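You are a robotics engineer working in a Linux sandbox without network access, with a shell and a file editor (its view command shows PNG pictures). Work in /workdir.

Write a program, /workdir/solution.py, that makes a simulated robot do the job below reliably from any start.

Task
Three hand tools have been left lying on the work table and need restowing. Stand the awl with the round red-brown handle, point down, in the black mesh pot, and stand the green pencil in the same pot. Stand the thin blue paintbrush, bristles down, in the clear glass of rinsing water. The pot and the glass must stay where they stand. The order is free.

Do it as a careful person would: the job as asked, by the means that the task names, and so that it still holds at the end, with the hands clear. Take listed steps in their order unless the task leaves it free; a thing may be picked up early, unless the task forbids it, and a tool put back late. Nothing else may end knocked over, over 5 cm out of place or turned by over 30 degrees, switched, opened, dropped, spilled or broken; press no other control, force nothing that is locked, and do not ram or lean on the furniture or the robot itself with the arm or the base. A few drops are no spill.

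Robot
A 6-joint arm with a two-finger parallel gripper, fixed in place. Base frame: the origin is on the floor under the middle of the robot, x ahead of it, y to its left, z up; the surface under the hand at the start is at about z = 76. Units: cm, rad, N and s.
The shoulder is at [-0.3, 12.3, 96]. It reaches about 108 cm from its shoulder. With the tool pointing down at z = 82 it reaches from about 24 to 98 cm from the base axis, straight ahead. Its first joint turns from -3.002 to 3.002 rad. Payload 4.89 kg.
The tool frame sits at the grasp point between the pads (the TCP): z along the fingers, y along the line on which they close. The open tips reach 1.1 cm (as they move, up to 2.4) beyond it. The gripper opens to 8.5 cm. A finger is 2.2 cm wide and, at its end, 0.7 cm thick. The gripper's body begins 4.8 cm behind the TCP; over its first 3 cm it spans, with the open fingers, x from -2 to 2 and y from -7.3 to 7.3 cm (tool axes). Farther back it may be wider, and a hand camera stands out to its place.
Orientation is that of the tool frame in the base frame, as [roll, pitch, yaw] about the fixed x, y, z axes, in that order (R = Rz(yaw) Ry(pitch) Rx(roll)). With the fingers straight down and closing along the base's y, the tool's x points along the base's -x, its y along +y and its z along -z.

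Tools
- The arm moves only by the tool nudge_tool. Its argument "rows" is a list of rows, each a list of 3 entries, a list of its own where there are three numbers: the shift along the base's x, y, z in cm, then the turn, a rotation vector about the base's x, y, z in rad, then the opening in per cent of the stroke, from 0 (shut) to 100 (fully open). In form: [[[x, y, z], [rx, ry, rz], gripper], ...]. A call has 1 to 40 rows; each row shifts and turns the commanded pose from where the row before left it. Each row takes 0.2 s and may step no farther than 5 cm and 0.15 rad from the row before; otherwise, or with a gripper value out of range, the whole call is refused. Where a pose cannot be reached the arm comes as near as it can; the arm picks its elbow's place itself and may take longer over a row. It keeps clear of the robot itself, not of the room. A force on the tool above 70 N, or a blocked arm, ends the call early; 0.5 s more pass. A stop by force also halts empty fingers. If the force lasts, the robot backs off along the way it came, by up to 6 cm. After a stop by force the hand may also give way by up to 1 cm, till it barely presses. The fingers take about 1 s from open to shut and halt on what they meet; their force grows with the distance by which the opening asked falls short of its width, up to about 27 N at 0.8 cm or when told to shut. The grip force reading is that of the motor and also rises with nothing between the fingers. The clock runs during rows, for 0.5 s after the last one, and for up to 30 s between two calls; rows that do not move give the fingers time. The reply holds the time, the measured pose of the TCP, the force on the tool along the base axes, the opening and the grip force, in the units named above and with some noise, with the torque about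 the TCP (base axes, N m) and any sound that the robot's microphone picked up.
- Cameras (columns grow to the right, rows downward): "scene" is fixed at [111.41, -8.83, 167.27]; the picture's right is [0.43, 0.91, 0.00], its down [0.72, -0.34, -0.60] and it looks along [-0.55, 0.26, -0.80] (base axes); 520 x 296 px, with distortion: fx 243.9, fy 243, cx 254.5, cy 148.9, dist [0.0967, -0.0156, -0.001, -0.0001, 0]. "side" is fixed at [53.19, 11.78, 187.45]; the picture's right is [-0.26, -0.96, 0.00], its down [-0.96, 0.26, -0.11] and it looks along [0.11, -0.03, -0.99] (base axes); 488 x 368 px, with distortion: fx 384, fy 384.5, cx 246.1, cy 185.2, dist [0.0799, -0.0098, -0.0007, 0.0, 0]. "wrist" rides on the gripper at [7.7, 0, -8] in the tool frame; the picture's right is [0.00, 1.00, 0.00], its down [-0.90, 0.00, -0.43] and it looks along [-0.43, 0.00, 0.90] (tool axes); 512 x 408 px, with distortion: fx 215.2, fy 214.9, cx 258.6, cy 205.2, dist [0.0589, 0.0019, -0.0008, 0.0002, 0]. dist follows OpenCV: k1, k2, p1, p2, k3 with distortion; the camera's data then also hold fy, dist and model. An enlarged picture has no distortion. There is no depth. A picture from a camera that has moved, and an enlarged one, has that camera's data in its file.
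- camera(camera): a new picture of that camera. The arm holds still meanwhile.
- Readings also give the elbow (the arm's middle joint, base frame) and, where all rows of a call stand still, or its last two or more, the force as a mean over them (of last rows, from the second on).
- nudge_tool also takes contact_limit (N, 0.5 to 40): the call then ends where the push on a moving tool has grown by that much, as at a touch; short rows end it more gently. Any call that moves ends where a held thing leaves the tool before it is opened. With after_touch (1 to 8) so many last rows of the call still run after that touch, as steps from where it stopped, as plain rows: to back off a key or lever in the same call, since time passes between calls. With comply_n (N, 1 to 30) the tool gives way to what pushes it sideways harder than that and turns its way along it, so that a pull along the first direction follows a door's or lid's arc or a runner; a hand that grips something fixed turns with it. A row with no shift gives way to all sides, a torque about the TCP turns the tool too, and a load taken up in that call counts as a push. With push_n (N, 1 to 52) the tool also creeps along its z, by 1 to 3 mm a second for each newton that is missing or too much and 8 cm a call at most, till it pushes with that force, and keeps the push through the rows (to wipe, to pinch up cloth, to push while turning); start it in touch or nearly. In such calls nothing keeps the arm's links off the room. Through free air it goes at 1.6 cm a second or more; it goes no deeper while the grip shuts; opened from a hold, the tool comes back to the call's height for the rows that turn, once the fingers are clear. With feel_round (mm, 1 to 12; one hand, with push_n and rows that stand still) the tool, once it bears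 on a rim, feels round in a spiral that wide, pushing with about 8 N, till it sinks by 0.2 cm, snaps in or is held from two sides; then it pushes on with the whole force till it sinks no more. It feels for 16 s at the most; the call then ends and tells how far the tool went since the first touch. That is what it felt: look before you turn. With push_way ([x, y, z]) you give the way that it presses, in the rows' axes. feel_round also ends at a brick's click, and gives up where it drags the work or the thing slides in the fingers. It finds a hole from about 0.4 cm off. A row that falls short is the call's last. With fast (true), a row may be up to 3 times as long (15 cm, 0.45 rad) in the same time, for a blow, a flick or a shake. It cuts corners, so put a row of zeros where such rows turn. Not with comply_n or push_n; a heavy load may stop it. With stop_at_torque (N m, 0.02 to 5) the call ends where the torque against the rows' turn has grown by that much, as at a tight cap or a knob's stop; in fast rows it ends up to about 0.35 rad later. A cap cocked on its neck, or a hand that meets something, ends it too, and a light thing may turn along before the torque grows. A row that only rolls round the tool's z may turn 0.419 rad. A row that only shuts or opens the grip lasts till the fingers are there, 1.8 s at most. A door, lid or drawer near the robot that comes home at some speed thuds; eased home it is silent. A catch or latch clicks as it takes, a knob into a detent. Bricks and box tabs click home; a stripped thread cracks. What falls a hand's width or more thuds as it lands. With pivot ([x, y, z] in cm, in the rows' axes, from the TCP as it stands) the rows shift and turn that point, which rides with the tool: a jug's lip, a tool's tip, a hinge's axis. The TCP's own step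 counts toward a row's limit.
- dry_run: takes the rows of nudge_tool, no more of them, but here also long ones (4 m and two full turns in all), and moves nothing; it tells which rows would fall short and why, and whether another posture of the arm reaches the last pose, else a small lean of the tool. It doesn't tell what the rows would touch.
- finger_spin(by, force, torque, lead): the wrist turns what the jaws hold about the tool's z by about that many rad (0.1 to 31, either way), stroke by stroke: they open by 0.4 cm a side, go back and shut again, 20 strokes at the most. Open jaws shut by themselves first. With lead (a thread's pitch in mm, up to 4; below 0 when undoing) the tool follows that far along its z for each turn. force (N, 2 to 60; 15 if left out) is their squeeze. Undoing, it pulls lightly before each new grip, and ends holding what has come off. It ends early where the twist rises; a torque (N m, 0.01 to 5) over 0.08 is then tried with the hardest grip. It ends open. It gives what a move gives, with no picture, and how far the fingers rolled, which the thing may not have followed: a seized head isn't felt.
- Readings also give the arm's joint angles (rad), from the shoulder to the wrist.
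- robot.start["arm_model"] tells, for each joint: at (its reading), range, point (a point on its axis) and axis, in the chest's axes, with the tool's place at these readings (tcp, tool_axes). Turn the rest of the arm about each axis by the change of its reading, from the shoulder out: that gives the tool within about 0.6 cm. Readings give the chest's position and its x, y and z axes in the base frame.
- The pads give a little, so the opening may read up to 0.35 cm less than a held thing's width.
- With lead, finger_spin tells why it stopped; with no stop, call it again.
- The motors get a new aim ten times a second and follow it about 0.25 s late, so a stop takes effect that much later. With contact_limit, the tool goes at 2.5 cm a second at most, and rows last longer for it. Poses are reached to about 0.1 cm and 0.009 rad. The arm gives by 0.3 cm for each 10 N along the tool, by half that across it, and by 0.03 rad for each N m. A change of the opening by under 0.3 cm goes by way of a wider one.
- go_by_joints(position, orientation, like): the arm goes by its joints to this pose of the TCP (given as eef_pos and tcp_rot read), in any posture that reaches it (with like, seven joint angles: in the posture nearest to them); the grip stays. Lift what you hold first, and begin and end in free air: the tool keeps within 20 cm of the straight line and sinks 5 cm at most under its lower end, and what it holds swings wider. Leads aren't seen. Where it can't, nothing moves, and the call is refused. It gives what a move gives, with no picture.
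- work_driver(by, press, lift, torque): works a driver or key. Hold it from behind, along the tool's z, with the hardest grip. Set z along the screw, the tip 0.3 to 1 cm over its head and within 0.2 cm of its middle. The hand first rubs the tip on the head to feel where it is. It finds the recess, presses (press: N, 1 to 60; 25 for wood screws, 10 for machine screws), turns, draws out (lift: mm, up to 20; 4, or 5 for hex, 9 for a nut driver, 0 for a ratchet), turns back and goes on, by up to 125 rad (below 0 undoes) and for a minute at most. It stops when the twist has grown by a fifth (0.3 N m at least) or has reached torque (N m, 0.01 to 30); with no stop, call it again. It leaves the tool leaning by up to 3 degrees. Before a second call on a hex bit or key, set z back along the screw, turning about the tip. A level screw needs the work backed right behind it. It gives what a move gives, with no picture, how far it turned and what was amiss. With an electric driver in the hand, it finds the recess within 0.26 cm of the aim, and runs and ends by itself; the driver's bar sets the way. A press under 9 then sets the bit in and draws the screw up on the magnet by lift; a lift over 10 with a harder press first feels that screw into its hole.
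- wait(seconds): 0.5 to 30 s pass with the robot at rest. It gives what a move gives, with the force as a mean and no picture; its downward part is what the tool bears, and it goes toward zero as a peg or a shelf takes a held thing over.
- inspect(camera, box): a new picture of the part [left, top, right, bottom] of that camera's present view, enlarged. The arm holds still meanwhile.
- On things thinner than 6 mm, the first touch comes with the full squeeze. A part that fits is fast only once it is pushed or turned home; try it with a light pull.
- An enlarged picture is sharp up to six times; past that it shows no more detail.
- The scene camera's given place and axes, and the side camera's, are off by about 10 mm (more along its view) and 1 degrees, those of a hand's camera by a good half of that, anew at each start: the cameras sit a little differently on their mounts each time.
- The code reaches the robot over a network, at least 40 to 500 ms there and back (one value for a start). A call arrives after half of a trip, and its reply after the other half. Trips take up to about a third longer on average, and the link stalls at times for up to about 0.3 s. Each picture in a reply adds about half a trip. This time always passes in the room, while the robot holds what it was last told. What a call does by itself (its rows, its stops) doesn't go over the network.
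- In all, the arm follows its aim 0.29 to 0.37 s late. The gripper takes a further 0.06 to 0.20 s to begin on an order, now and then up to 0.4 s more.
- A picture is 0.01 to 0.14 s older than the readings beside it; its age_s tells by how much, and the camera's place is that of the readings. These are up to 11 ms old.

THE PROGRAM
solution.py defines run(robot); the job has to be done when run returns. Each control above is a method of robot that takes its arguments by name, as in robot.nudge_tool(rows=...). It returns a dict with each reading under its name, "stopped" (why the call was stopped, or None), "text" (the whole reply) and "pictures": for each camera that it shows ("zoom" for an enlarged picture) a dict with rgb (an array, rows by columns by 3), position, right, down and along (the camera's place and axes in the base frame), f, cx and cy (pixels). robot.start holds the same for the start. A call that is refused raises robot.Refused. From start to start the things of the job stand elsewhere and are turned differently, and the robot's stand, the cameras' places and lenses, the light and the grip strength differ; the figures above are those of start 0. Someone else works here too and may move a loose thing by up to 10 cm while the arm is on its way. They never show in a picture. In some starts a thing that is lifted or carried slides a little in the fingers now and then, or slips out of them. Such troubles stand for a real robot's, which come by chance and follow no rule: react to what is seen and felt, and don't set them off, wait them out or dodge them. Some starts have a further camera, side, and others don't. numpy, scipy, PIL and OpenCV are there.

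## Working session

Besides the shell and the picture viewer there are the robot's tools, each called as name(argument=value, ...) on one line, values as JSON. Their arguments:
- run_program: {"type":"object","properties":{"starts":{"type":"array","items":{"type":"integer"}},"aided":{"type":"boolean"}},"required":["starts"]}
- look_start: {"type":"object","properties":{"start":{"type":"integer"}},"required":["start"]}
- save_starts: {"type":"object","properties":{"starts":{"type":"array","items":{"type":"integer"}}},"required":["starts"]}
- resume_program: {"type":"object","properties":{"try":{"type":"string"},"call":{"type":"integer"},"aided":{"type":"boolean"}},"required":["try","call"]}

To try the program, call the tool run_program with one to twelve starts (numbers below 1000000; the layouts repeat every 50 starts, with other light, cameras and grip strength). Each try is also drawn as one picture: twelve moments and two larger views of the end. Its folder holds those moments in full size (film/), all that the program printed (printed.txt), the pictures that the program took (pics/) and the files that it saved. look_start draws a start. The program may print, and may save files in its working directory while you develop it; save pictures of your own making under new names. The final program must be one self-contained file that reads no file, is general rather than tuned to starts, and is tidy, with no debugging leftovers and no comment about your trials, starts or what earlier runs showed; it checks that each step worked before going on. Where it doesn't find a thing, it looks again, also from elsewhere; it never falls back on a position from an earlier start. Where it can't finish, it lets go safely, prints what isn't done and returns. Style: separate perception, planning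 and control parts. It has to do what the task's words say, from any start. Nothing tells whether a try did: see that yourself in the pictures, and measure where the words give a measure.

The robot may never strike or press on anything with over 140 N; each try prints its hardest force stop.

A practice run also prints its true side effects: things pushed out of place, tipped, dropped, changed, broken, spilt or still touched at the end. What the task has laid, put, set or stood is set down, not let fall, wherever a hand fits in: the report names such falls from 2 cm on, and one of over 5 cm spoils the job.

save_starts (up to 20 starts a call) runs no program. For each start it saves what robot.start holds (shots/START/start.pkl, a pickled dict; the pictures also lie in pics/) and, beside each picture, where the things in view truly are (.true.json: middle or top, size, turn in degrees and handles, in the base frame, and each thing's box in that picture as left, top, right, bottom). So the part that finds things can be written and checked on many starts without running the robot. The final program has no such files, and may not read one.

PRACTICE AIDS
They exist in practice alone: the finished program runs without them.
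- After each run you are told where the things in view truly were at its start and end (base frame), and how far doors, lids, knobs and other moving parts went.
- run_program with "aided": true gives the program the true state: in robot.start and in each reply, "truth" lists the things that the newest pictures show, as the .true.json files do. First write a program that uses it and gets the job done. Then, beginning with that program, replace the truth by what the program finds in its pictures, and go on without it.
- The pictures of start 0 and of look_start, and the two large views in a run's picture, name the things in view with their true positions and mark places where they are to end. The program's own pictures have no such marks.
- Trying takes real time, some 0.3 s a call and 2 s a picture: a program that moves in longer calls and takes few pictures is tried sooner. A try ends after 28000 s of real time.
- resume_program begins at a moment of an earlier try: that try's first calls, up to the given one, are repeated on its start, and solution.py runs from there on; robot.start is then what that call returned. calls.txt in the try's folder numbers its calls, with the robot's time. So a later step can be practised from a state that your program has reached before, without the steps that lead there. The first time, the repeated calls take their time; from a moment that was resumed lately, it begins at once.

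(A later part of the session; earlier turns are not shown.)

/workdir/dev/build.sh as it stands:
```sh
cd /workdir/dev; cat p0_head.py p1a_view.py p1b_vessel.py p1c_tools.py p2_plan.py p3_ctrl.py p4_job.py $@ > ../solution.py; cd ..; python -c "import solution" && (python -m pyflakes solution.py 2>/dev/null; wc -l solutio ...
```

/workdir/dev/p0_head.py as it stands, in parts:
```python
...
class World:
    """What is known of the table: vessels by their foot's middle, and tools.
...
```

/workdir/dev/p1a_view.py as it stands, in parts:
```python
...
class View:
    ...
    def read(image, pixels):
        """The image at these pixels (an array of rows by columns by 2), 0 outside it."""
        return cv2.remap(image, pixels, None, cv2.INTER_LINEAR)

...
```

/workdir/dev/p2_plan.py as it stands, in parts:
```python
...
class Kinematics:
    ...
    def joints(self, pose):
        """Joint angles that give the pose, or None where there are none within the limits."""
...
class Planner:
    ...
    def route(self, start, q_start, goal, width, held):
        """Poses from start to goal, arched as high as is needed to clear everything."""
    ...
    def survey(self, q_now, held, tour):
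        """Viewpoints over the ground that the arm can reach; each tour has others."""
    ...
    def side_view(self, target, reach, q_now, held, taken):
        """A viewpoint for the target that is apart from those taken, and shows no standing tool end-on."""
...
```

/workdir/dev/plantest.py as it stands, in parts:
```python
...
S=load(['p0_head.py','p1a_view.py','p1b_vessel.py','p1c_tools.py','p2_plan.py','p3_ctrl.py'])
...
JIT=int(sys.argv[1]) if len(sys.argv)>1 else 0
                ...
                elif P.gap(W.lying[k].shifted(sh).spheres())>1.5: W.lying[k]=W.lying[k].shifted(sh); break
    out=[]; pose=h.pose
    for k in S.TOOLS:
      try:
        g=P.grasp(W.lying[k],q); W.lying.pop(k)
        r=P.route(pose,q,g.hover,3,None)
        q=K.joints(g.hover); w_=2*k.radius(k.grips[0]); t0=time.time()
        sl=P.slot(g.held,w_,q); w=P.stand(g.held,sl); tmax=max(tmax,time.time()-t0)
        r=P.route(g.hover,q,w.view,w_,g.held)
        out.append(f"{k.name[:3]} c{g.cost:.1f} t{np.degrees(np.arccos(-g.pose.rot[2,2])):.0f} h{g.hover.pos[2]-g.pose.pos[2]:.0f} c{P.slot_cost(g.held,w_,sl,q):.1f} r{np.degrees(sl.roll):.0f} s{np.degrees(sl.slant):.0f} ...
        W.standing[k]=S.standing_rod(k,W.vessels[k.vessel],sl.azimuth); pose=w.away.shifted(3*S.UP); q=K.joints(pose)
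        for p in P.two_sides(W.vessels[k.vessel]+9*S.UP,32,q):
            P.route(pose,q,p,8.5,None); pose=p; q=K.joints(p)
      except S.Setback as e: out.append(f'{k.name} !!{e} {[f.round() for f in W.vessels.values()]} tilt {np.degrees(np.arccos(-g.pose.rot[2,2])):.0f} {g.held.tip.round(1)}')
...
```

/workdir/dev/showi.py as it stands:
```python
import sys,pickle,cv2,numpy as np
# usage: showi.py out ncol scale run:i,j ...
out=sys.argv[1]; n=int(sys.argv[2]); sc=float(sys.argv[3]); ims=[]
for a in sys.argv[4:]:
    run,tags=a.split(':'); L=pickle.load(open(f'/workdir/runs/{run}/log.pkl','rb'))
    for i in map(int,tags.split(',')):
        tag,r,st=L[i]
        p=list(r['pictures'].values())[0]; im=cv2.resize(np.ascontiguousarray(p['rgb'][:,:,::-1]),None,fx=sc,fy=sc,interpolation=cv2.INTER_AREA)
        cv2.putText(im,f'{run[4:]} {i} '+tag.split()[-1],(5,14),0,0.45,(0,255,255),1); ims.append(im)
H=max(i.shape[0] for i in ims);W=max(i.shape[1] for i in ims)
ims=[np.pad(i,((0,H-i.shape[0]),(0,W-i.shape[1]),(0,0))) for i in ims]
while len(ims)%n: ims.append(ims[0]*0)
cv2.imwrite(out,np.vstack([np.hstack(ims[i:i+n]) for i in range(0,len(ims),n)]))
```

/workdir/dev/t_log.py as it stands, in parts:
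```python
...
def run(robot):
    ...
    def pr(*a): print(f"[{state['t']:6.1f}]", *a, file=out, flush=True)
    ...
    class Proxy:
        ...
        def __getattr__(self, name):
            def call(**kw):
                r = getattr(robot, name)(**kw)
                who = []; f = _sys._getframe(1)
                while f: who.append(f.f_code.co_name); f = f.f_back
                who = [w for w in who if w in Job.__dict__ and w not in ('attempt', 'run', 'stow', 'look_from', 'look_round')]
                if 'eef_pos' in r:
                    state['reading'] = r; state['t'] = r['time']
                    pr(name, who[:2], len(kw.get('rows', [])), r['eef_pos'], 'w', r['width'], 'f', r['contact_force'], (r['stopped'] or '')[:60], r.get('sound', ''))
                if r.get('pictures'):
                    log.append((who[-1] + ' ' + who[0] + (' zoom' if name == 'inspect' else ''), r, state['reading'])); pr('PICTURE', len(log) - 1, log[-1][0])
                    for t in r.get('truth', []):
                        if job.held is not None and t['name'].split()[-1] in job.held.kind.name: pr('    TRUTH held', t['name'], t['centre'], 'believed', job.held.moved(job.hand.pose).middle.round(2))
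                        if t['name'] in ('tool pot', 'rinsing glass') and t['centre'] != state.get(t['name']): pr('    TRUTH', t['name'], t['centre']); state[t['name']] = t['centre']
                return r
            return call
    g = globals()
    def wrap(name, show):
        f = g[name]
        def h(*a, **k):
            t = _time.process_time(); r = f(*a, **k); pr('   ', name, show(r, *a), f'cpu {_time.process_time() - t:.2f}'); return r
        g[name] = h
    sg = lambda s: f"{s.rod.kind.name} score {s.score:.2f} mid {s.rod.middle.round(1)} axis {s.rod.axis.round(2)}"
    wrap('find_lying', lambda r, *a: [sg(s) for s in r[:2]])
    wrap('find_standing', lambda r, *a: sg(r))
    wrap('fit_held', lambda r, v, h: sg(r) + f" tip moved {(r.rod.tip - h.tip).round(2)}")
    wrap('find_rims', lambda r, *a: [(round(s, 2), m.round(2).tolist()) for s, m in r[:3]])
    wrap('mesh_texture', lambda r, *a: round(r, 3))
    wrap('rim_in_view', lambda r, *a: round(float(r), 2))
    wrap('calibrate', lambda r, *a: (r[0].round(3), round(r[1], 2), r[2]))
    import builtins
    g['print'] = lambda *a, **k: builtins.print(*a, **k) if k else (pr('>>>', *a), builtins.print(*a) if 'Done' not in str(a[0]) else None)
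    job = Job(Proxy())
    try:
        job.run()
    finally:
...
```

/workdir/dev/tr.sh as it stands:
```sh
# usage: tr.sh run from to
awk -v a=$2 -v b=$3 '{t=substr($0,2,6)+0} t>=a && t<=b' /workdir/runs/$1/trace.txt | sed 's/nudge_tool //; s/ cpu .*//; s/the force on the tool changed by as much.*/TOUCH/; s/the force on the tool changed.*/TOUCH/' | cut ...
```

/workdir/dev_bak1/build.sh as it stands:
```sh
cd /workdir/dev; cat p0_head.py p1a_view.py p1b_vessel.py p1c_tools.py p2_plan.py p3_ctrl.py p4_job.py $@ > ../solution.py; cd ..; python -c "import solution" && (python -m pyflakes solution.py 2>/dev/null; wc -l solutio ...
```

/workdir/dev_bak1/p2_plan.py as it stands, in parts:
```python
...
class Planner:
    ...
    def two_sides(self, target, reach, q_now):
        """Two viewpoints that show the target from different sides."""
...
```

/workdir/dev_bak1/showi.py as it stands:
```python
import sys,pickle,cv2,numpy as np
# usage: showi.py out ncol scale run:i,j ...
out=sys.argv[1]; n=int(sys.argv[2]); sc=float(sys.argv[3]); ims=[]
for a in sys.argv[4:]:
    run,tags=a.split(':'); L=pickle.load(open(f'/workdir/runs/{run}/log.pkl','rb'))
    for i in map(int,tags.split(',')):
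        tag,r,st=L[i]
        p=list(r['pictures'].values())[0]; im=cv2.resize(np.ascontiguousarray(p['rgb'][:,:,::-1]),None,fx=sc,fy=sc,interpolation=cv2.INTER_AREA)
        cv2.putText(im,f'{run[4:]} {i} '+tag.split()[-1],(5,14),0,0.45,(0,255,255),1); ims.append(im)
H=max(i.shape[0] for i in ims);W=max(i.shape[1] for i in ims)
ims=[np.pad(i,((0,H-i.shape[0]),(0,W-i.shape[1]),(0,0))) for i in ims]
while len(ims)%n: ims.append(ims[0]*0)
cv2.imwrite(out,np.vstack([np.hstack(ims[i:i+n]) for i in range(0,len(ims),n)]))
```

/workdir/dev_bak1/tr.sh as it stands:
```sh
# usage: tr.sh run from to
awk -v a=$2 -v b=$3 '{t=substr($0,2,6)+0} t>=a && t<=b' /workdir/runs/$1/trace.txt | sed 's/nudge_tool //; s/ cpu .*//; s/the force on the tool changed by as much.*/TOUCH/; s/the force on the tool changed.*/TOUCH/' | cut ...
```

```bash
cd /workdir/dev; python - <<'E'
s=open('plantest.py').read()
s=s.replace('''        for p in P.two_sides(W.vessels[k.vessel]+9*S.UP,32,q):
            P.route''','''        taken=[]
        for _ in range(2):
            p=P.side_view(W.vessels[k.vessel]+9*S.UP,33,q,None,taken); taken.append(p)
            P.route''')
s=s.replace("    out=[]; pose=h.pose\n","""    out=[]; pose=h.pose
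    if not JIT:
      for tour in (0,1,2):
        W2=S.World(); P2=S.Planner(K,W2); sv=P2.survey(q,None,tour); p0,q0=pose,q; bad=0
        for p in sv:
            try: P2.route(p0,q0,p,8.5,None); p0,q0=p,K.joints(p)
            except S.Setback: bad+=1
        out.append(f'{len(sv)}-{bad}')
""")
open('plantest.py','w').write(s)
s=open('t_log.py').read()
s=s.replace("score {s.score:.2f} mid","score {s.score:.2f}/{s.colour:.2f} mid")
s=s.replace("                if 'eef_pos' in r:","                if 'would fall short' in r: pr('    DRY', who[:2], r['text'][:200])\n                if 'eef_pos' in r:")
s=s.replace("    wrap('mesh_texture'","    wrap('rim_is_real', lambda r, *a: r)\n    wrap('mesh_texture'")
open('t_log.py','w').write(s)
E
(python plantest.py > o0.txt 2>&1 & (python plantest.py 1; python plantest.py 2) > o1.txt 2>&1; wait); cut -c1-200 o0.txt o1.txt
```

```text
0 8-0 | 8-0 | 8-0 | pen c0.4 t40 h12 c1.0 r0 s10 n18 z106 | pai c0.6 t40 h12 c0.8 r0 s10 n16 z104 | awl c0.6 t40 h12 c0.6 r0 s10 n14 z106
1 8-0 | 8-0 | 8-0 | pen c0.5 t40 h12 c1.2 r0 s10 n25 z106 | pai c1.4 t40 h12 c1.1 r0 s10 n16 z104 | awl c0.7 t40 h12 c1.0 r0 s10 n36 z106
2 8-0 | 8-0 | 8-0 | pen c1.4 t40 h12 c1.0 r0 s10 n22 z106 | pai c1.7 t22 h12 c1.2 r0 s10 n16 z103 | awl c0.7 t40 h12 c0.8 r0 s10 n15 z106
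3 8-0 | 8-0 | 8-0 | pen c0.7 t40 h12 c0.7 r0 s10 n14 z106 | pai c2.1 t40 h12 c1.2 r0 s10 n17 z104 | awl c0.7 t40 h12 c0.8 r0 s10 n33 z109
4 8-0 | 8-0 | 8-0 | pen c0.4 t40 h12 c1.0 r0 s10 n22 z106 | pai c0.6 t40 h12 c0.8 r0 s10 n12 z104 | awl c0.6 t40 h12 c1.0 r0 s10 n37 z106
5 8-0 | 8-0 | 8-0 | pen c0.9 t40 h12 c0.9 r0 s10 n26 z106 | pai c3.4 t40 h12 c1.2 r0 s10 n21 z104 | awl c0.6 t40 h12 c0.6 r0 s10 n13 z109
6 8-0 | 8-0 | 8-0 | pen c0.5 t40 h12 c0.9 r0 s10 n14 z106 | pai c0.8 t40 h12 c1.0 r0 s10 n12 z104 | awl c0.7 t40 h12 c0.6 r0 s10 n12 z106
7 8-0 | 8-0 | 8-0 | pen c0.5 t40 h12 c0.8 r0 s10 n13 z106 | pai c2.3 t40 h12 c1.2 r0 s10 n24 z104 | awl c0.6 t40 h12 c0.9 r0 s10 n38 z106
8 8-0 | 8-0 | 8-0 | pen c0.5 t40 h12 c0.9 r0 s10 n15 z106 | pai c0.7 t40 h12 c0.9 r0 s10 n18 z104 | awl c0.6 t40 h12 c0.6 r0 s10 n17 z106
9 8-0 | 8-0 | 8-0 | pen c0.3 t40 h12 c0.8 r0 s10 n28 z106 | pai c0.8 t40 h12 c1.0 r0 s10 n21 z104 | awl c0.5 t40 h12 c0.9 r0 s10 n37 z106
10 8-0 | 8-0 | 8-0 | pen c0.4 t40 h12 c1.0 r0 s10 n26 z106 | pai c0.5 t40 h12 c0.9 r0 s10 n19 z104 | awl c0.5 t40 h12 c1.0 r0 s10 n36 z106
11 8-0 | 8-0 | 8-0 | pen c0.5 t40 h12 c1.0 r0 s10 n18 z106 | pai c2.5 t22 h12 c1.0 r0 s10 n10 z103 | awl c1.6 t41 h12 c0.7 r0 s10 n13 z107
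12 8-0 | 8-0 | 8-0 | pen c0.2 t40 h12 c0.9 r0 s10 n22 z106 | pai c0.5 t40 h12 c0.7 r0 s10 n16 z104 | awl c0.6 t40 h12 c0.8 r0 s10 n33 z106
13 8-0 | 8-0 | 8-0 | pen c0.4 t40 h12 c0.9 r0 s10 n19 z106 | pai c0.8 t40 h12 c0.8 r0 s10 n15 z104 | awl c0.6 t40 h12 c0.8 r0 s10 n16 z106
14 8-0 | 8-0 | 8-0 | pen c0.6 t40 h12 c0.8 r0 s10 n13 z106 | pai c0.6 t40 h12 c0.8 r0 s10 n14 z104 | awl c0.8 t40 h12 c1.0 r0 s10 n35 z106
15 8-0 | 8-0 | 8-0 | pen c0.5 t40 h12 c0.9 r0 s10 n28 z106 | pai c0.6 t40 h12 c0.7 r0 s10 n16 z104 | awl c0.9 t40 h12 c0.7 r0 s10 n16 z106
16 8-0 | 8-0 | 8-0 | pen c0.4 t40 h12 c0.9 r0 s10 n14 z106 | pai c1.2 t40 h12 c0.9 r0 s10 n15 z104 | awl c1.1 t40 h12 c0.7 r0 s10 n17 z106
17 8-0 | 8-0 | 8-0 | pen c0.4 t40 h12 c1.1 r0 s10 n18 z106 | pai c0.8 t40 h12 c0.8 r0 s10 n17 z104 | awl c0.6 t40 h12 c0.8 r0 s10 n15 z106
18 8-0 | 8-0 | 8-0 | pen c0.4 t40 h12 c0.9 r0 s10 n26 z106 | pai c0.8 t40 h12 c1.0 r0 s10 n14 z104 | awl c0.8 t40 h12 c1.0 r0 s10 n33 z106
19 8-0 | 8-0 | 8-0 | pen c0.4 t40 h12 c1.0 r0 s10 n22 z106 | pai c1.9 t22 h12 c1.1 r0 s10 n15 z103 | awl c0.7 t40 h12 c0.7 r0 s10 n14 z106
2.3265557289123535
8 pen c0.4 t40 h12 c0.8 r0 s10 n27 z106 | pai c0.7 t40 h12 c0.8 r0 s10 n13 z104 | awl !!the hand cannot get at the awl [array([45., 34., 76.]), array([64., -2., 76.])] tilt 40 [ 8.4 -0.   9.8]
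2.6720237731933594
2.199517250061035
```

```bash
cd /workdir/dev; sh build.sh t_log.py
```

```text
1490 solution.py
```

run_program(starts=[4,7,19,1,12,13,14,16,17,18], aided=true)

```text
start 4: the program ran to its end; ended at 250 s after 153 calls; force stops 0; side effects: none; picture: runs/013_start4/film.png
truly, at the start (base frame, cm): awl middle [90.9, 24.5, 77.1], turned -60.0 degrees; tool pot middle [40.9, 31.4, 80.9], turned 37.0 degrees; art brush middle [61.9, -7.3, 76.5], turned 105.0 degrees; rinsing glass middle [90.7, -24.0, 80.6], turned 104.0 degrees; pencil middle [51.8, 7.5, 76.4], turned -173.0 degrees
truly, at the end (base frame, cm): awl middle [41.3, 30.6, 83.4], turned 125.0 degrees; tool pot middle [40.9, 31.4, 80.9], turned 37.0 degrees; art brush middle [93.9, -25.9, 86.1], turned 152.0 degrees; rinsing glass middle [90.7, -24.0, 80.6], turned 104.0 degrees; pencil middle [39.3, 32.1, 83.6], turned -48.0 degrees

start 7: the program ran to its end; ended at 274 s after 154 calls; force stops 0; side effects: none; picture: runs/013_start7/film.png
truly, at the start (base frame, cm): awl middle [83.8, 31.6, 77.1], turned -60.0 degrees; tool pot middle [32.5, 37.2, 80.9], turned 118.0 degrees; art brush middle [70.9, 0.5, 76.5], turned -20.0 degrees; rinsing glass middle [93.1, -15.8, 80.6], turned -135.0 degrees; pencil middle [47.9, 8.9, 76.4], turned -98.0 degrees
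truly, at the end (base frame, cm): awl middle [33.3, 36.8, 83.4], turned 125.0 degrees; tool pot middle [32.5, 37.3, 80.9], turned 118.0 degrees; art brush middle [96.6, -14.6, 86.1], turned -163.0 degrees; rinsing glass middle [93.1, -15.8, 80.6], turned -135.0 degrees; pencil middle [31.6, 38.5, 83.5], turned -59.0 degrees; red thread tail middle [79.9, 20.3, 76.3]; stitched sample middle [106.6, 15.1, 76.5], turned -118.0 degrees; red thread middle [79.1, 22.5, 76.3]
truly, parts that move: ink pad lid turns from 0 (shut) to 179 (open) degrees: 179 at the start, 179 to 179 on the way, 179 at the end

start 19: the program ran to its end; ended at 311 s after 153 calls; force stops 0; side effects: none; picture: runs/013_start19/film.png
truly, at the start (base frame, cm): awl middle [87.3, 28.1, 77.1], turned -60.0 degrees; tool pot middle [47.7, 15.3, 80.9], turned -110.0 degrees; art brush middle [70.1, 11.0, 76.5], turned -38.0 degrees; rinsing glass middle [80.5, -9.2, 80.6], turned -5.0 degrees; pencil middle [60.7, -3.1, 76.4], turned -46.0 degrees; blank board middle [45.6, 55.5, 76.1], turned 47.0 degrees; blank board middle [38.9, 62.9, 76.1], turned 42.0 degrees
truly, at the end (base frame, cm): awl middle [48.0, 14.3, 83.4], turned 136.0 degrees; tool pot middle [47.5, 15.2, 80.9], turned -110.0 degrees; art brush middle [83.8, -7.4, 86.1], turned -151.0 degrees; rinsing glass middle [80.5, -9.2, 80.6], turned -5.0 degrees; pencil middle [47.7, 16.9, 83.6], turned 99.0 degrees

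start 1: the program ran to its end; ended at 287 s after 155 calls; force stops 0; side effects: none; picture: runs/013_start1/film.png
truly, at the start (base frame, cm): awl middle [87.3, 21.0, 77.1], turned -60.0 degrees; tool pot middle [32.3, 27.7, 80.9], turned -98.0 degrees; art brush middle [68.4, 3.9, 76.5], turned -30.0 degrees; rinsing glass middle [79.7, -25.4, 80.6], turned 58.0 degrees; pencil middle [61.5, -4.6, 76.4], turned -29.0 degrees
truly, at the end (base frame, cm): awl middle [32.6, 26.7, 83.4], turned 127.0 degrees; tool pot middle [32.3, 27.7, 80.9], turned -98.0 degrees; art brush middle [82.9, -23.3, 86.1], turned -149.0 degrees; rinsing glass middle [79.7, -25.4, 80.6], turned 58.0 degrees; pencil middle [32.1, 29.3, 83.6], turned 113.0 degrees

start 12: the program ran to its end; ended at 274 s after 154 calls; force stops 0; side effects: none; picture: runs/013_start12/film.png
truly, at the start (base frame, cm): awl middle [83.8, 24.5, 77.1], turned -60.0 degrees; tool pot middle [44.2, 28.7, 80.9], turned 126.0 degrees; art brush middle [61.9, -4.6, 76.5], turned 167.0 degrees; rinsing glass middle [80.5, -23.4, 80.6], turned -6.0 degrees; pencil middle [46.0, 9.4, 76.4], turned 28.0 degrees; red thread tail middle [79.9, 13.3, 76.3]; yellow thread middle [75.7, 18.7, 76.3]; red thread middle [79.1, 15.4, 76.3]
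truly, at the end (base frame, cm): awl middle [44.5, 27.8, 83.4], turned 125.0 degrees; tool pot middle [44.0, 28.6, 80.9], turned 126.0 degrees; art brush middle [83.7, -25.3, 86.1], turned 149.0 degrees; rinsing glass middle [80.5, -23.4, 80.6], turned -6.0 degrees; pencil middle [43.2, 30.1, 83.6], turned 141.0 degrees

start 13: the program ran to its end; ended at 578 s after 320 calls; force stops 0; side effects: pencil on the floor; pencil was dropped, not set down; picture: runs/013_start13/film.png
truly, at the start (base frame, cm): awl middle [83.8, 24.5, 77.1], turned -60.0 degrees; tool pot middle [40.1, 6.4, 80.9], turned 48.0 degrees; art brush middle [66.2, 9.2, 76.5], turned 149.0 degrees; rinsing glass middle [83.5, -18.7, 80.6], turned -139.0 degrees; pencil middle [58.3, -2.5, 76.4], turned 101.0 degrees; yellow thread middle [75.7, 18.7, 76.3]; red thread middle [79.1, 15.4, 76.3]
truly, at the end (base frame, cm): awl middle [39.9, 7.5, 83.4], turned -63.0 degrees; tool pot middle [40.1, 6.5, 80.9], turned 48.0 degrees; art brush middle [86.3, -21.2, 86.1], turned 137.0 degrees; rinsing glass middle [83.5, -18.7, 80.6], turned -139.0 degrees; pencil middle [38.2, -10.6, 0.4], turned -102.0 degrees; red thread tail middle [79.9, 13.2, 76.3]
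Setback: the pencil is no longer held
The pencil has left the fingers
Setback: a move did not arrive (stopped in row 17: the held thing left the tool; the commanded pose is now the measured one)
The pencil has left the fingers
Setback: the pencil was not found
Setback: the pencil was not found
Setback: the pencil was not found
Setback: the pencil was not found
Setback: the pencil was not found
Setback: the table has been searched in vain
Setback: the table has been searched in vain
Setback: the table has been searched in vain
NOT DONE: the pencil in the mesh pot

start 14: the program ran to its end; ended at 234 s after 151 calls; force stops 0; side effects: none; picture: runs/013_start14/film.png
truly, at the start (base frame, cm): awl middle [87.3, 35.1, 77.1], turned -60.0 degrees; tool pot middle [34.8, 40.0, 80.9], turned -177.0 degrees; art brush middle [65.5, 20.2, 76.5], turned 136.0 degrees; rinsing glass middle [75.6, -6.4, 80.6], turned -39.0 degrees; pencil middle [50.5, 22.8, 76.4], turned 95.0 degrees
truly, at the end (base frame, cm): awl middle [33.9, 40.8, 83.4], turned -9.0 degrees; tool pot middle [34.8, 40.0, 80.9], turned -177.0 degrees; art brush middle [74.5, -10.0, 86.1], turned 73.0 degrees; rinsing glass middle [75.6, -6.4, 80.6], turned -39.0 degrees; pencil middle [36.2, 39.6, 83.5], turned 178.0 degrees; red thread tail middle [83.4, 23.8, 76.3]; red thread middle [82.6, 26.0, 76.3]
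Setback: the pencil is no longer held
The pencil has left the fingers

start 16: the program ran to its end; ended at 572 s after 316 calls; force stops 0; side effects: none; picture: runs/013_start16/film.png
truly, at the start (base frame, cm): awl middle [90.9, 31.6, 77.1], turned -60.0 degrees; tool pot middle [36.9, 34.7, 80.9], turned -57.0 degrees; art brush middle [74.2, 16.6, 76.5], turned -53.0 degrees; rinsing glass middle [85.6, -20.5, 80.6], turned 79.0 degrees; pencil middle [57.1, 21.7, 76.4], turned 116.0 degrees
truly, at the end (base frame, cm): awl middle [36.0, 35.2, 83.4], turned -15.0 degrees; tool pot middle [36.9, 34.7, 80.9], turned -57.0 degrees; art brush middle [88.9, -18.8, 86.1], turned -153.0 degrees; rinsing glass middle [85.6, -20.5, 80.6], turned 79.0 degrees; pencil middle [57.1, 21.7, 76.4], turned 116.0 degrees
Setback: the pencil is not between the fingers
Setback: the pencil is not between the fingers
Setback: the pencil is not between the fingers
Setback: the pencil was not found
Setback: the pencil is not between the fingers
Setback: the pencil is not between the fingers
Setback: the pencil is not between the fingers
Setback: the pencil is not between the fingers
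Setback: the pencil is not between the fingers
Setback: the pencil is not between the fingers
NOT DONE: the pencil in the mesh pot

start 17: the program ran to its end; ended at 335 s after 156 calls; force stops 0; side effects: none; picture: runs/013_start17/film.png
truly, at the start (base frame, cm): awl middle [87.3, 28.1, 77.1], turned -60.0 degrees; tool pot middle [43.4, 14.6, 80.9], turned -163.0 degrees; art brush middle [70.7, -12.7, 76.5], turned 139.0 degrees; rinsing glass middle [88.8, -24.6, 80.6], turned -135.0 degrees; pencil middle [73.1, 5.1, 76.4], turned 115.0 degrees; curved needle middle [77.6, 14.1, 76.3], turned 129.0 degrees; yellow thread middle [79.2, 22.2, 76.3]; red thread tail middle [83.4, 16.8, 76.3]; red thread middle [82.6, 19.0, 76.3]; yellow thread tail middle [82.3, 22.0, 76.2]
truly, at the end (base frame, cm): awl middle [43.3, 15.6, 83.4], turned -69.0 degrees; tool pot middle [43.4, 14.6, 80.9], turned -163.0 degrees; art brush middle [92.0, -26.5, 86.1], turned 150.0 degrees; rinsing glass middle [88.8, -24.6, 80.6], turned -135.0 degrees; pencil middle [42.8, 13.2, 83.5], turned 75.0 degrees

start 18: the program ran to its end; ended at 329 s after 174 calls; force stops 0; side effects: none; picture: runs/013_start18/film.png
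truly, at the start (base frame, cm): awl middle [87.3, 35.1, 77.1], turned -60.0 degrees; tool pot middle [35.1, 46.6, 80.9], turned -10.0 degrees; art brush middle [64.5, 16.9, 76.5], turned -38.0 degrees; rinsing glass middle [78.4, -7.7, 80.6], turned -108.0 degrees; pencil middle [49.9, 8.8, 76.4], turned 147.0 degrees
truly, at the end (base frame, cm): awl middle [34.4, 47.4, 83.4], turned -35.0 degrees; tool pot middle [35.1, 46.6, 80.9], turned -10.0 degrees; art brush middle [81.5, -5.9, 86.1], turned -151.0 degrees; rinsing glass middle [78.3, -7.7, 80.6], turned -108.0 degrees; pencil middle [35.6, 45.1, 83.5], turned 117.0 degrees; red thread tail middle [83.4, 23.9, 76.3]; red thread middle [82.6, 26.0, 76.3]
Setback: the pencil is not between the fingers
```

```bash
cd /workdir; sh dev/tr.sh 013_start13 55 150 200; echo ------; sh dev/tr.sh 013_start16 50 100 200; echo; grep -n "between\|PICTURE.*pick_up pick_up" runs/013_start18/trace.txt
```

```text
[  59.4] ['travel', 'identify_vessel'] 8 [41.57, 10.8, 104.13] w 8.53 f [-1.0, -0.1, -0.3]  
[  59.4] PICTURE 8 survey identify_vessel
[  68.7] ['travel', 'identify_vessel'] 40 [42.86, 4.37, 104.03] w 8.53 f [-0.5, 0.1, -0.1]  
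[  71.1] ['travel', 'identify_vessel'] 8 [43.1, 3.0, 103.97] w 8.53 f [-1.7, 0.2, -0.2]  
[  71.1] PICTURE 9 survey identify_vessel
[  71.1]     find_rims [(0.61, [40.1, 6.46, 85.42])]
[  71.1] PICTURE 10 survey identify_vessel zoom
[  71.1]     mesh_texture 0.241
[  71.1]     find_rims [(0.55, [40.03, 6.51, 85.42])]
[  71.1]     rim_is_real True
[  71.1]     find_rims [(0.63, [40.16, 6.49, 85.66]), (0.27, [26.13, 11.76, 85.66]), (0.2, [23.16, 18.59, 85.66])]
[  71.1]     find_standing pencil score -0.25/0.00 mid [42.3  7.1 83.9] axis [ 0.44 -0.26  0.86]
[  71.1]     find_standing awl score -0.10/0.01 mid [38.9  5.5 83.7] axis [ 0.11 -0.49  0.87]
[  76.8] ['travel', 'identify_vessel'] 16 [81.65, -22.43, 103.97] w 8.53 f [0.5, -0.3, 0.5]  
[  76.8] PICTURE 11 survey identify_vessel
[  81.3] ['travel', 'identify_vessel'] 16 [79.12, -17.75, 103.95] w 8.53 f [-0.2, 0.4, -1.3]  
[  81.3] PICTURE 12 survey identify_vessel
[  81.3]     find_rims [(0.47, [83.44, -18.77, 85.42])]
[  81.3] PICTURE 13 survey identify_vessel zoom
[  81.3]     mesh_texture 0.017
[  81.3]     find_rims [(0.63, [83.51, -18.65, 85.42])]
[  81.3]     rim_is_real True
[  81.3]     find_rims [(0.5, [83.55, -18.72, 85.19]), (0.16, [66.5, -17.02, 85.19]), (0.16, [68.6, -5.96, 85.19])]
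[  81.3]     find_standing paintbrush score -0.21/0.00 mid [ 80.2 -16.4  86.6] axis [-0.55  0.12  0.83]
[  84.3] ['hover_over', 'pick_up'] 1 [79.14, -17.77, 103.94] w 3.05 f [-0.1, 0.2, 0.7]  
[  88.9] ['travel', 'hover_over'] 18 [59.37, -7.45, 90.69] w 3.05 f [0.1, -0.2, -0.3]  
[  88.9] PICTURE 14 pick_up hover_over
[  88.9]     find_lying ['pencil score 0.47/0.95 mid [58.3 -2.2 76.4] axis [-0.2   0.98  0.  ]', 'pencil score 0.43/0.92 mid [58.5 -3.4 76.4] axis [ 0.19 -0.98  0.  ]']
[  88.9]     rim_in_view 1.0
[  88.9]     find_rims [(0.66, [40.08, 6.54, 85.66])]
[  88.9]     find_rims [(0.69, [40.1, 6.52, 85.66]), (0.39, [32.53, 7.65, 85.66]), (0.35, [45.96, 1.53, 85.66])]
[  88.9]     rim_in_view 0.0
[  90.9] ['hover_over', 'pick_up'] 1 [59.31, -7.5, 90.62] w 3.05 f [0.8, -0.5, -1.0]  
[  96.2] ['reach_down', 'pick_up'] 6 [59.35, -7.52, 79.79] w 3.05 f [0.1, 0.0, 1.0]  
[  98.5] ['reach_down', 'pick_up'] 8 [59.37, -7.53, 78.51] w 3.05 f [-0.5, 0.2, 0.5] stopped in row 8: TOUCH
[  99.5] ['reach_down', 'pick_up'] 1 [59.37, -7.53, 78.51] w 3.05 f [-0.4, 1.0, 0.0]  
[  99.5] PICTURE 15 pick_up pick_up
[ 101.4] ['pick_up'] 1 [59.35, -7.56, 78.59] w 0.77 f [-0.2, 1.0, 0.5]  
[ 103.2] ['pick_up'] 5 [59.33, -7.41, 90.56] w 0.03 f [0.3, -0.5, -0.3]  
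[ 103.2] >>> Setback: the pencil is no longer held
[ 104.8] wait ['recover'] 0 [59.33, -7.43, 90.56] w 0.0 f [0.1, -0.3, 0.0]  
[ 104.8] >>> The pencil has left the fingers
[ 106.3] ['recover'] 1 [59.33, -7.43, 90.57] w 1.99 f [0.2, 1.0, -0.1]  
[ 109.0] ['recover'] 3 [59.89, -9.98, 94.7] w 1.99 f [0.0, -0.5, 0.1]  
[ 110.9] ['search'] 1 [59.89, -9.98, 94.69] w 8.49 f [-1.4, -0.2, -0.2]  
[ 115.0] ['travel', 'search'] 16 [52.07, 3.54, 104.65] w 8.49 f [0.4, 0.4, 0.5]  
[ 115.0] PICTURE 16 search search
[ 120.1] ['travel', 'search'] 19 [51.67, -6.87, 104.41] w 8.49 f [-0.8, 0.0, 0.5]  
[ 120.1] PICTURE 17 search search
[ 120.1]     find_lying ['pencil score 0.57/1.01 mid [58.8 -7.9 76.4] axis [-0.12  0.99  0.  ]', 'pencil score 0.45/0.94 mid [58.7 -7.  76.4] axis [-0.12  0.99  0.  ]']
[ 123.3] ['hover_over', 'pick_up'] 1 [51.66, -6.86, 104.41] w 3.03 f [-0.7, -0.7, 0.0]  
[ 128.4] ['travel', 'hover_over'] 20 [59.39, -13.26, 90.63] w 3.03 f [0.4, 0.2, -0.6]  
[ 128.4] PICTURE 18 pick_up hover_over
[ 128.4]     find_lying ['pencil score 0.50/1.00 mid [58.8 -8.  76.4] axis [-0.12  0.99  0.  ]', 'pencil score 0.40/0.90 mid [59.  -9.4 76.4] axis [-0.1   0.99  0.  ]']
[ 128.4]     rim_in_view 0.57
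[ 128.4]     rim_in_view 0.0
[ 130.3] ['hover_over', 'pick_up'] 1 [59.5, -13.43, 90.64] w 3.03 f [0.6, 0.1, -0.7]  
[ 135.8] ['reach_down', 'pick_up'] 6 [59.45, -13.32, 79.89] w 3.03 f [-0.4, -1.2, 0.0]  
[ 138.0] ['reach_down', 'pick_up'] 8 [59.43, -13.4, 78.51] w 3.03 f [-0.5, -0.3, 0.5] stopped in row 8: TOUCH
[ 139.0] ['reach_down', 'pick_up'] 1 [59.43, -13.42, 78.61] w 3.03 f [0.4, 0.5, 0.1]  
[ 139.0] PICTURE 19 pick_up pick_up
[ 140.9] ['pick_up'] 1 [59.44, -13.43, 78.61] w 0.78 f [0.1, -0.2, 0.3]  
[ 142.7] ['pick_up'] 5 [59.43, -13.29, 90.51] w 0.78 f [-0.3, -0.7, -0.2]  
[ 146.8] ['travel', 'line_up'] 19 [47.13, 6.47, 102.43] w 0.0 f [-0.2, 0.8, -0.9] stopped in row 17: the held thing left the tool; the command 
[ 146.8] >>> Setback: a move did not arrive (stopped in row 17: the held thing left the tool; the commanded pose is now the measured one)
[ 148.5] wait ['recover'] 0 [47.24, 6.3, 102.43] w 0.0 f [0.1, 0.4, 0.7]  
[ 148.5] >>> The pencil has left the fingers
[ 149.9] ['recover'] 1 [47.24, 6.3, 102.43] w 2.02 f [-0.1, 0.1, 0.0]  
------
[  57.1] ['travel', 'identify_vessel'] 8 [33.11, 37.07, 104.01] w 8.51 f [-1.1, -0.1, 0.8]  
[  57.1] PICTURE 8 survey identify_vessel
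[  60.8] ['travel', 'identify_vessel'] 14 [38.6, 38.85, 103.82] w 8.51 f [0.1, -0.5, -0.4]  
[  60.8] PICTURE 9 survey identify_vessel
[  60.8]     find_rims [(0.65, [36.9, 34.7, 85.39])]
[  60.8] PICTURE 10 survey identify_vessel zoom
[  60.8]     mesh_texture 0.107
[  60.8]     find_rims [(0.53, [36.84, 34.58, 85.39])]
[  60.8]     rim_is_real True
[  60.8]     find_rims [(0.66, [36.87, 34.81, 85.63]), (0.24, [43.16, 50.42, 85.63]), (0.19, [42.34, 28.65, 85.63])]
[  60.8]     find_standing pencil score -0.24/0.00 mid [39.4 35.  83.9] axis [ 0.43 -0.32  0.84]
[  60.8]     find_standing awl score -0.09/0.03 mid [38.  33.6 83.5] axis [-0.06 -0.52  0.85]
[  68.9] ['travel', 'identify_vessel'] 25 [85.3, -15.84, 103.7] w 8.51 f [0.9, -0.2, -0.3]  
[  68.9] PICTURE 11 survey identify_vessel
[  73.1] ['travel', 'identify_vessel'] 16 [81.2, -19.17, 103.93] w 8.51 f [0.3, -0.9, -0.4]  
[  73.1] PICTURE 12 survey identify_vessel
[  73.1]     find_rims [(0.47, [85.42, -20.34, 85.39])]
[  73.1] PICTURE 13 survey identify_vessel zoom
[  73.1]     mesh_texture 0.013
[  73.1]     find_rims [(0.64, [85.44, -20.37, 85.39])]
[  73.1]     rim_is_real True
[  73.1]     find_rims [(0.48, [85.48, -20.44, 85.16]), (0.2, [69.94, -37.13, 85.16]), (0.2, [94.4, -4.82, 85.16])]
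[  73.1]     find_standing paintbrush score -0.23/0.00 mid [ 85.8 -24.3  86.6] axis [ 0.25 -0.49  0.84]
[  76.7] ['hover_over', 'pick_up'] 1 [81.2, -19.16, 103.92] w 3.04 f [0.4, 0.2, 0.8]  
[  80.5] ['travel', 'hover_over'] 15 [59.29, 17.22, 90.49] w 3.04 f [-0.6, 0.1, 0.1]  
[  80.5] PICTURE 14 pick_up hover_over
[  80.5]     find_lying ['pencil score 0.19/0.54 mid [56.8 22.2 76.4] axis [-0.44  0.9   0.  ]', 'pencil score 0.18/0.55 mid [59.7 16.5 76.4] axis [ 0.46 -0.89  0.  ]']
[  80.5]     rim_in_view 0.39
[  80.5]     rim_in_view 0.0
[  82.2] ['hover_over', 'pick_up'] 1 [59.25, 17.22, 90.6] w 3.04 f [-0.1, -0.6, -0.2]  
[  87.3] ['reach_down', 'pick_up'] 6 [59.32, 17.28, 79.93] w 3.04 f [0.5, -0.1, -1.7]  
[  89.5] ['reach_down', 'pick_up'] 8 [59.25, 17.34, 78.5] w 3.04 f [1.2, -0.6, 0.3] stopped in row 8: TOUCH
[  90.4] ['reach_down', 'pick_up'] 1 [59.24, 17.36, 78.6] w 3.04 f [0.2, 0.1, -0.3]  
[  90.4] PICTURE 15 pick_up pick_up
[  90.4] >>> Setback: the pencil is not between the fingers
[  92.2] wait ['recover'] 0 [59.24, 17.36, 78.61] w 3.04 f [-0.5, -0.8, -0.1]  
[  98.5] ['rise', 'recover'] 14 [59.18, 17.31, 92.56] w 3.04 f [0.3, -0.5, 0.3]  

58:[ 104.4] PICTURE 15 pick_up pick_up
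59:[ 104.4] >>> Setback: the pencil is not between the fingers
78:[ 144.9] PICTURE 19 pick_up pick_up
123:[ 208.7] PICTURE 26 pick_up pick_up
166:[ 267.7] PICTURE 33 pick_up pick_up
```

View /workdir/runs/013_start13/film.png

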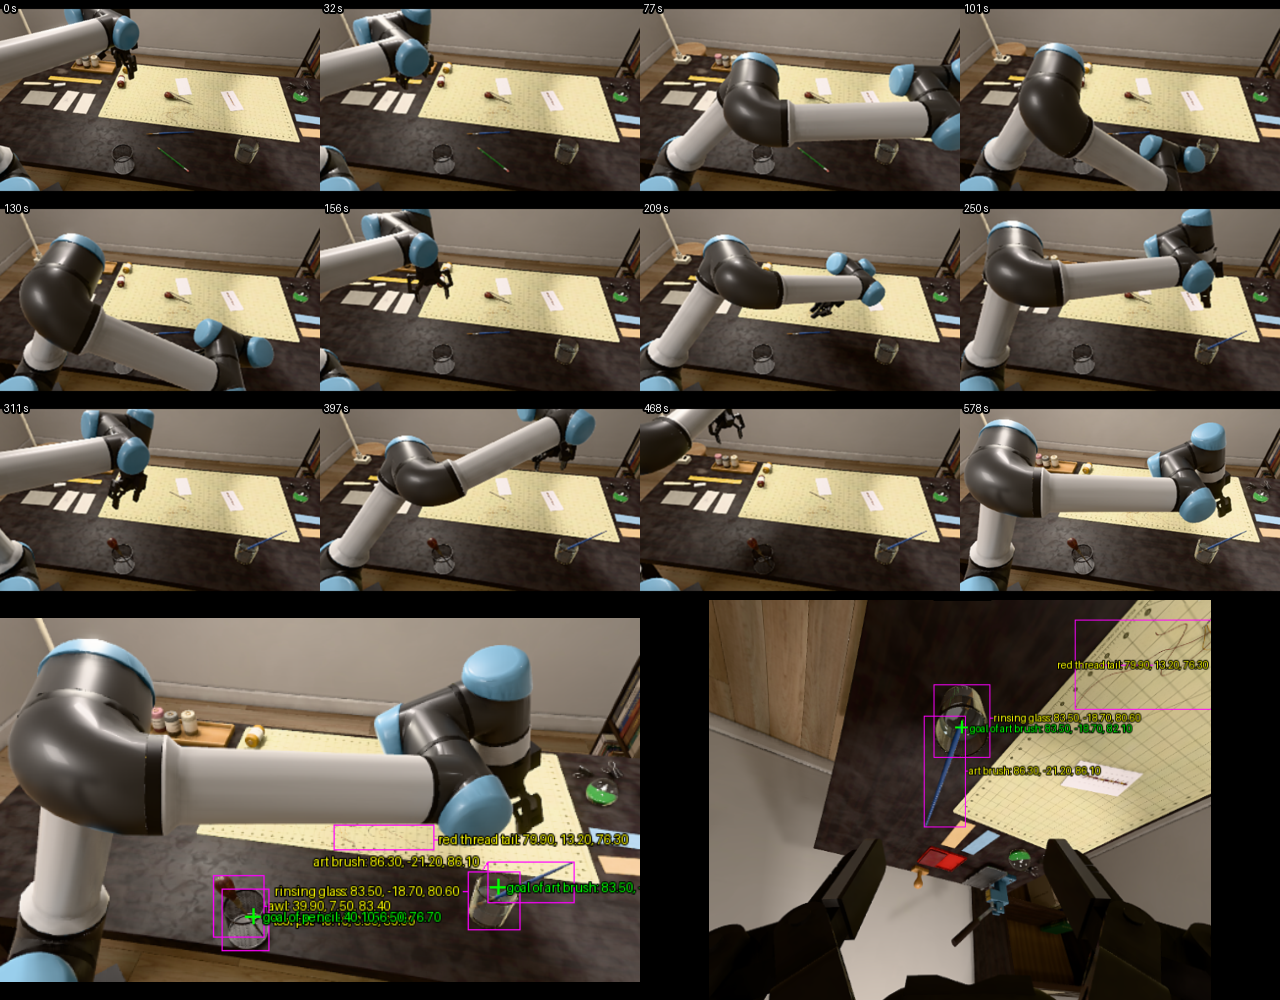

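```bash
cd /workdir; cat dev/t_slip2.py | head -60; for r in 008_start5 008_start7 009_start5 009_start57 009_start7; do echo == $r; cut -c1-160 runs/$r/printed.txt | head -14; done; python dev/showi.py dev/m1.png 3 1.0 013_start16:14,15 013_start18:14,15 013_start13:15,19
```

```text
NAMES={'pencil':PENCIL,'awl':AWL,'art brush':BRUSH}
def true_rod(t):
    k=NAMES[t['name']]; y=np.radians(t['yaw']); p=np.radians(6 if k is AWL else 0)
    d=np.cos(p)*heading(y)-np.sin(p)*UP
    return Rod(k,np.array(t['centre'])+d*k.length/2,-d)
def run(robot):
    hand=Hand(robot); W=World(); K=Kinematics(robot.start); P=Planner(K,W); out=open('out.txt','w')
    def pr(*a): print(*a,file=out,flush=True)
    def update(T):
        for t in T:
            if t['name']=='tool pot': W.vessels[POT]=np.array(t['centre'][:2]+[76.])
            if t['name']=='rinsing glass': W.vessels[GLASS]=np.array(t['centre'][:2]+[76.])
            if t['name'] in NAMES and t['centre'][2]<77.5: W.lying[NAMES[t['name']]]=true_rod(t)
    def look(): update(robot.camera(camera='wrist')['truth'])
    update(robot.start['truth'])
    for k in TOOLS:
     for attempt in range(4):
      try:
        hand.set_width(k.opening); update(robot.camera(camera='scene')['truth'])
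        for i in range(3):
            was=W.lying[k]
            g=P.grasps(W.lying[k],hand.joints)[0]
            hand.go(P.route(hand.pose,hand.joints,g.hover,hand.width)); hand.go([g.pose.shifted(1.2*UP)]); look()
            if np.linalg.norm(was.tip-W.lying[k].tip)<0.3: break
            hand.go([g.hover])
        if k is AWL: hand.feel([g.pose],4)
        else: hand.feel([g.pose.shifted(-0.5*UP)],3,0.25); hand.go([hand.pose.shifted(0.08*UP)])
        hand.set_width(0); pr('==',k.name,hand.width,hand.reading['time'])
        held=g.held.moved(g.pose).moved(hand.pose.inverse())
        def rep():
            t=[t for t in hand.reading['truth'] if NAMES.get(t['name']) is k][0]
            pr('  ',hand.reading['time'],hand.width,hand.reading['gripper_force'],hand.pose.inverse().apply(t['centre']).round(1),t['foot_top_z'],hand.reading['stopped'])
        rep(); hand.go([g.lifted])
        for par in P.stands(held,hand.width,hand.joints):
            w=P.stand(held,*par); rod=held.moved(w.inside)
            ax=np.cross(rod.axis,UP); T=turn(unit(ax)*np.arcsin(np.linalg.norm(ax))*(0 if k is AWL else 1))
            ins=Pose(rod.tip+T@(w.inside.pos-rod.tip),T@w.inside.rot)
            if P.clearance(ins.shifted(5*UP),3)>1: break
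        hand.go(P.route(hand.pose,hand.joints,ins.shifted(5*UP),hand.width,held)); hand.go([ins]); pr('over'); rep()
        for i in range(50):
            st=hand.follow([ins.shifted((i%2)*UP)],0.25); rep()
            if hand.width<0.2: break
        else:
            pr('kept'); hand.follow([w.final]); hand.set_width(hand.width+2)
        hand.rest(2); hand.go([hand.pose.shifted(8*UP)]); W.standing[k]=P.resting(k,par[0]); W.lying.pop(k); break
      except (Setback,IndexError) as e: pr('SETBACK',e); hand.rest(2); hand.go([hand.pose.shifted(4*UP)]); look()
== 008_start5
== 008_start7
== 009_start5
== 009_start57
== 009_start7
```

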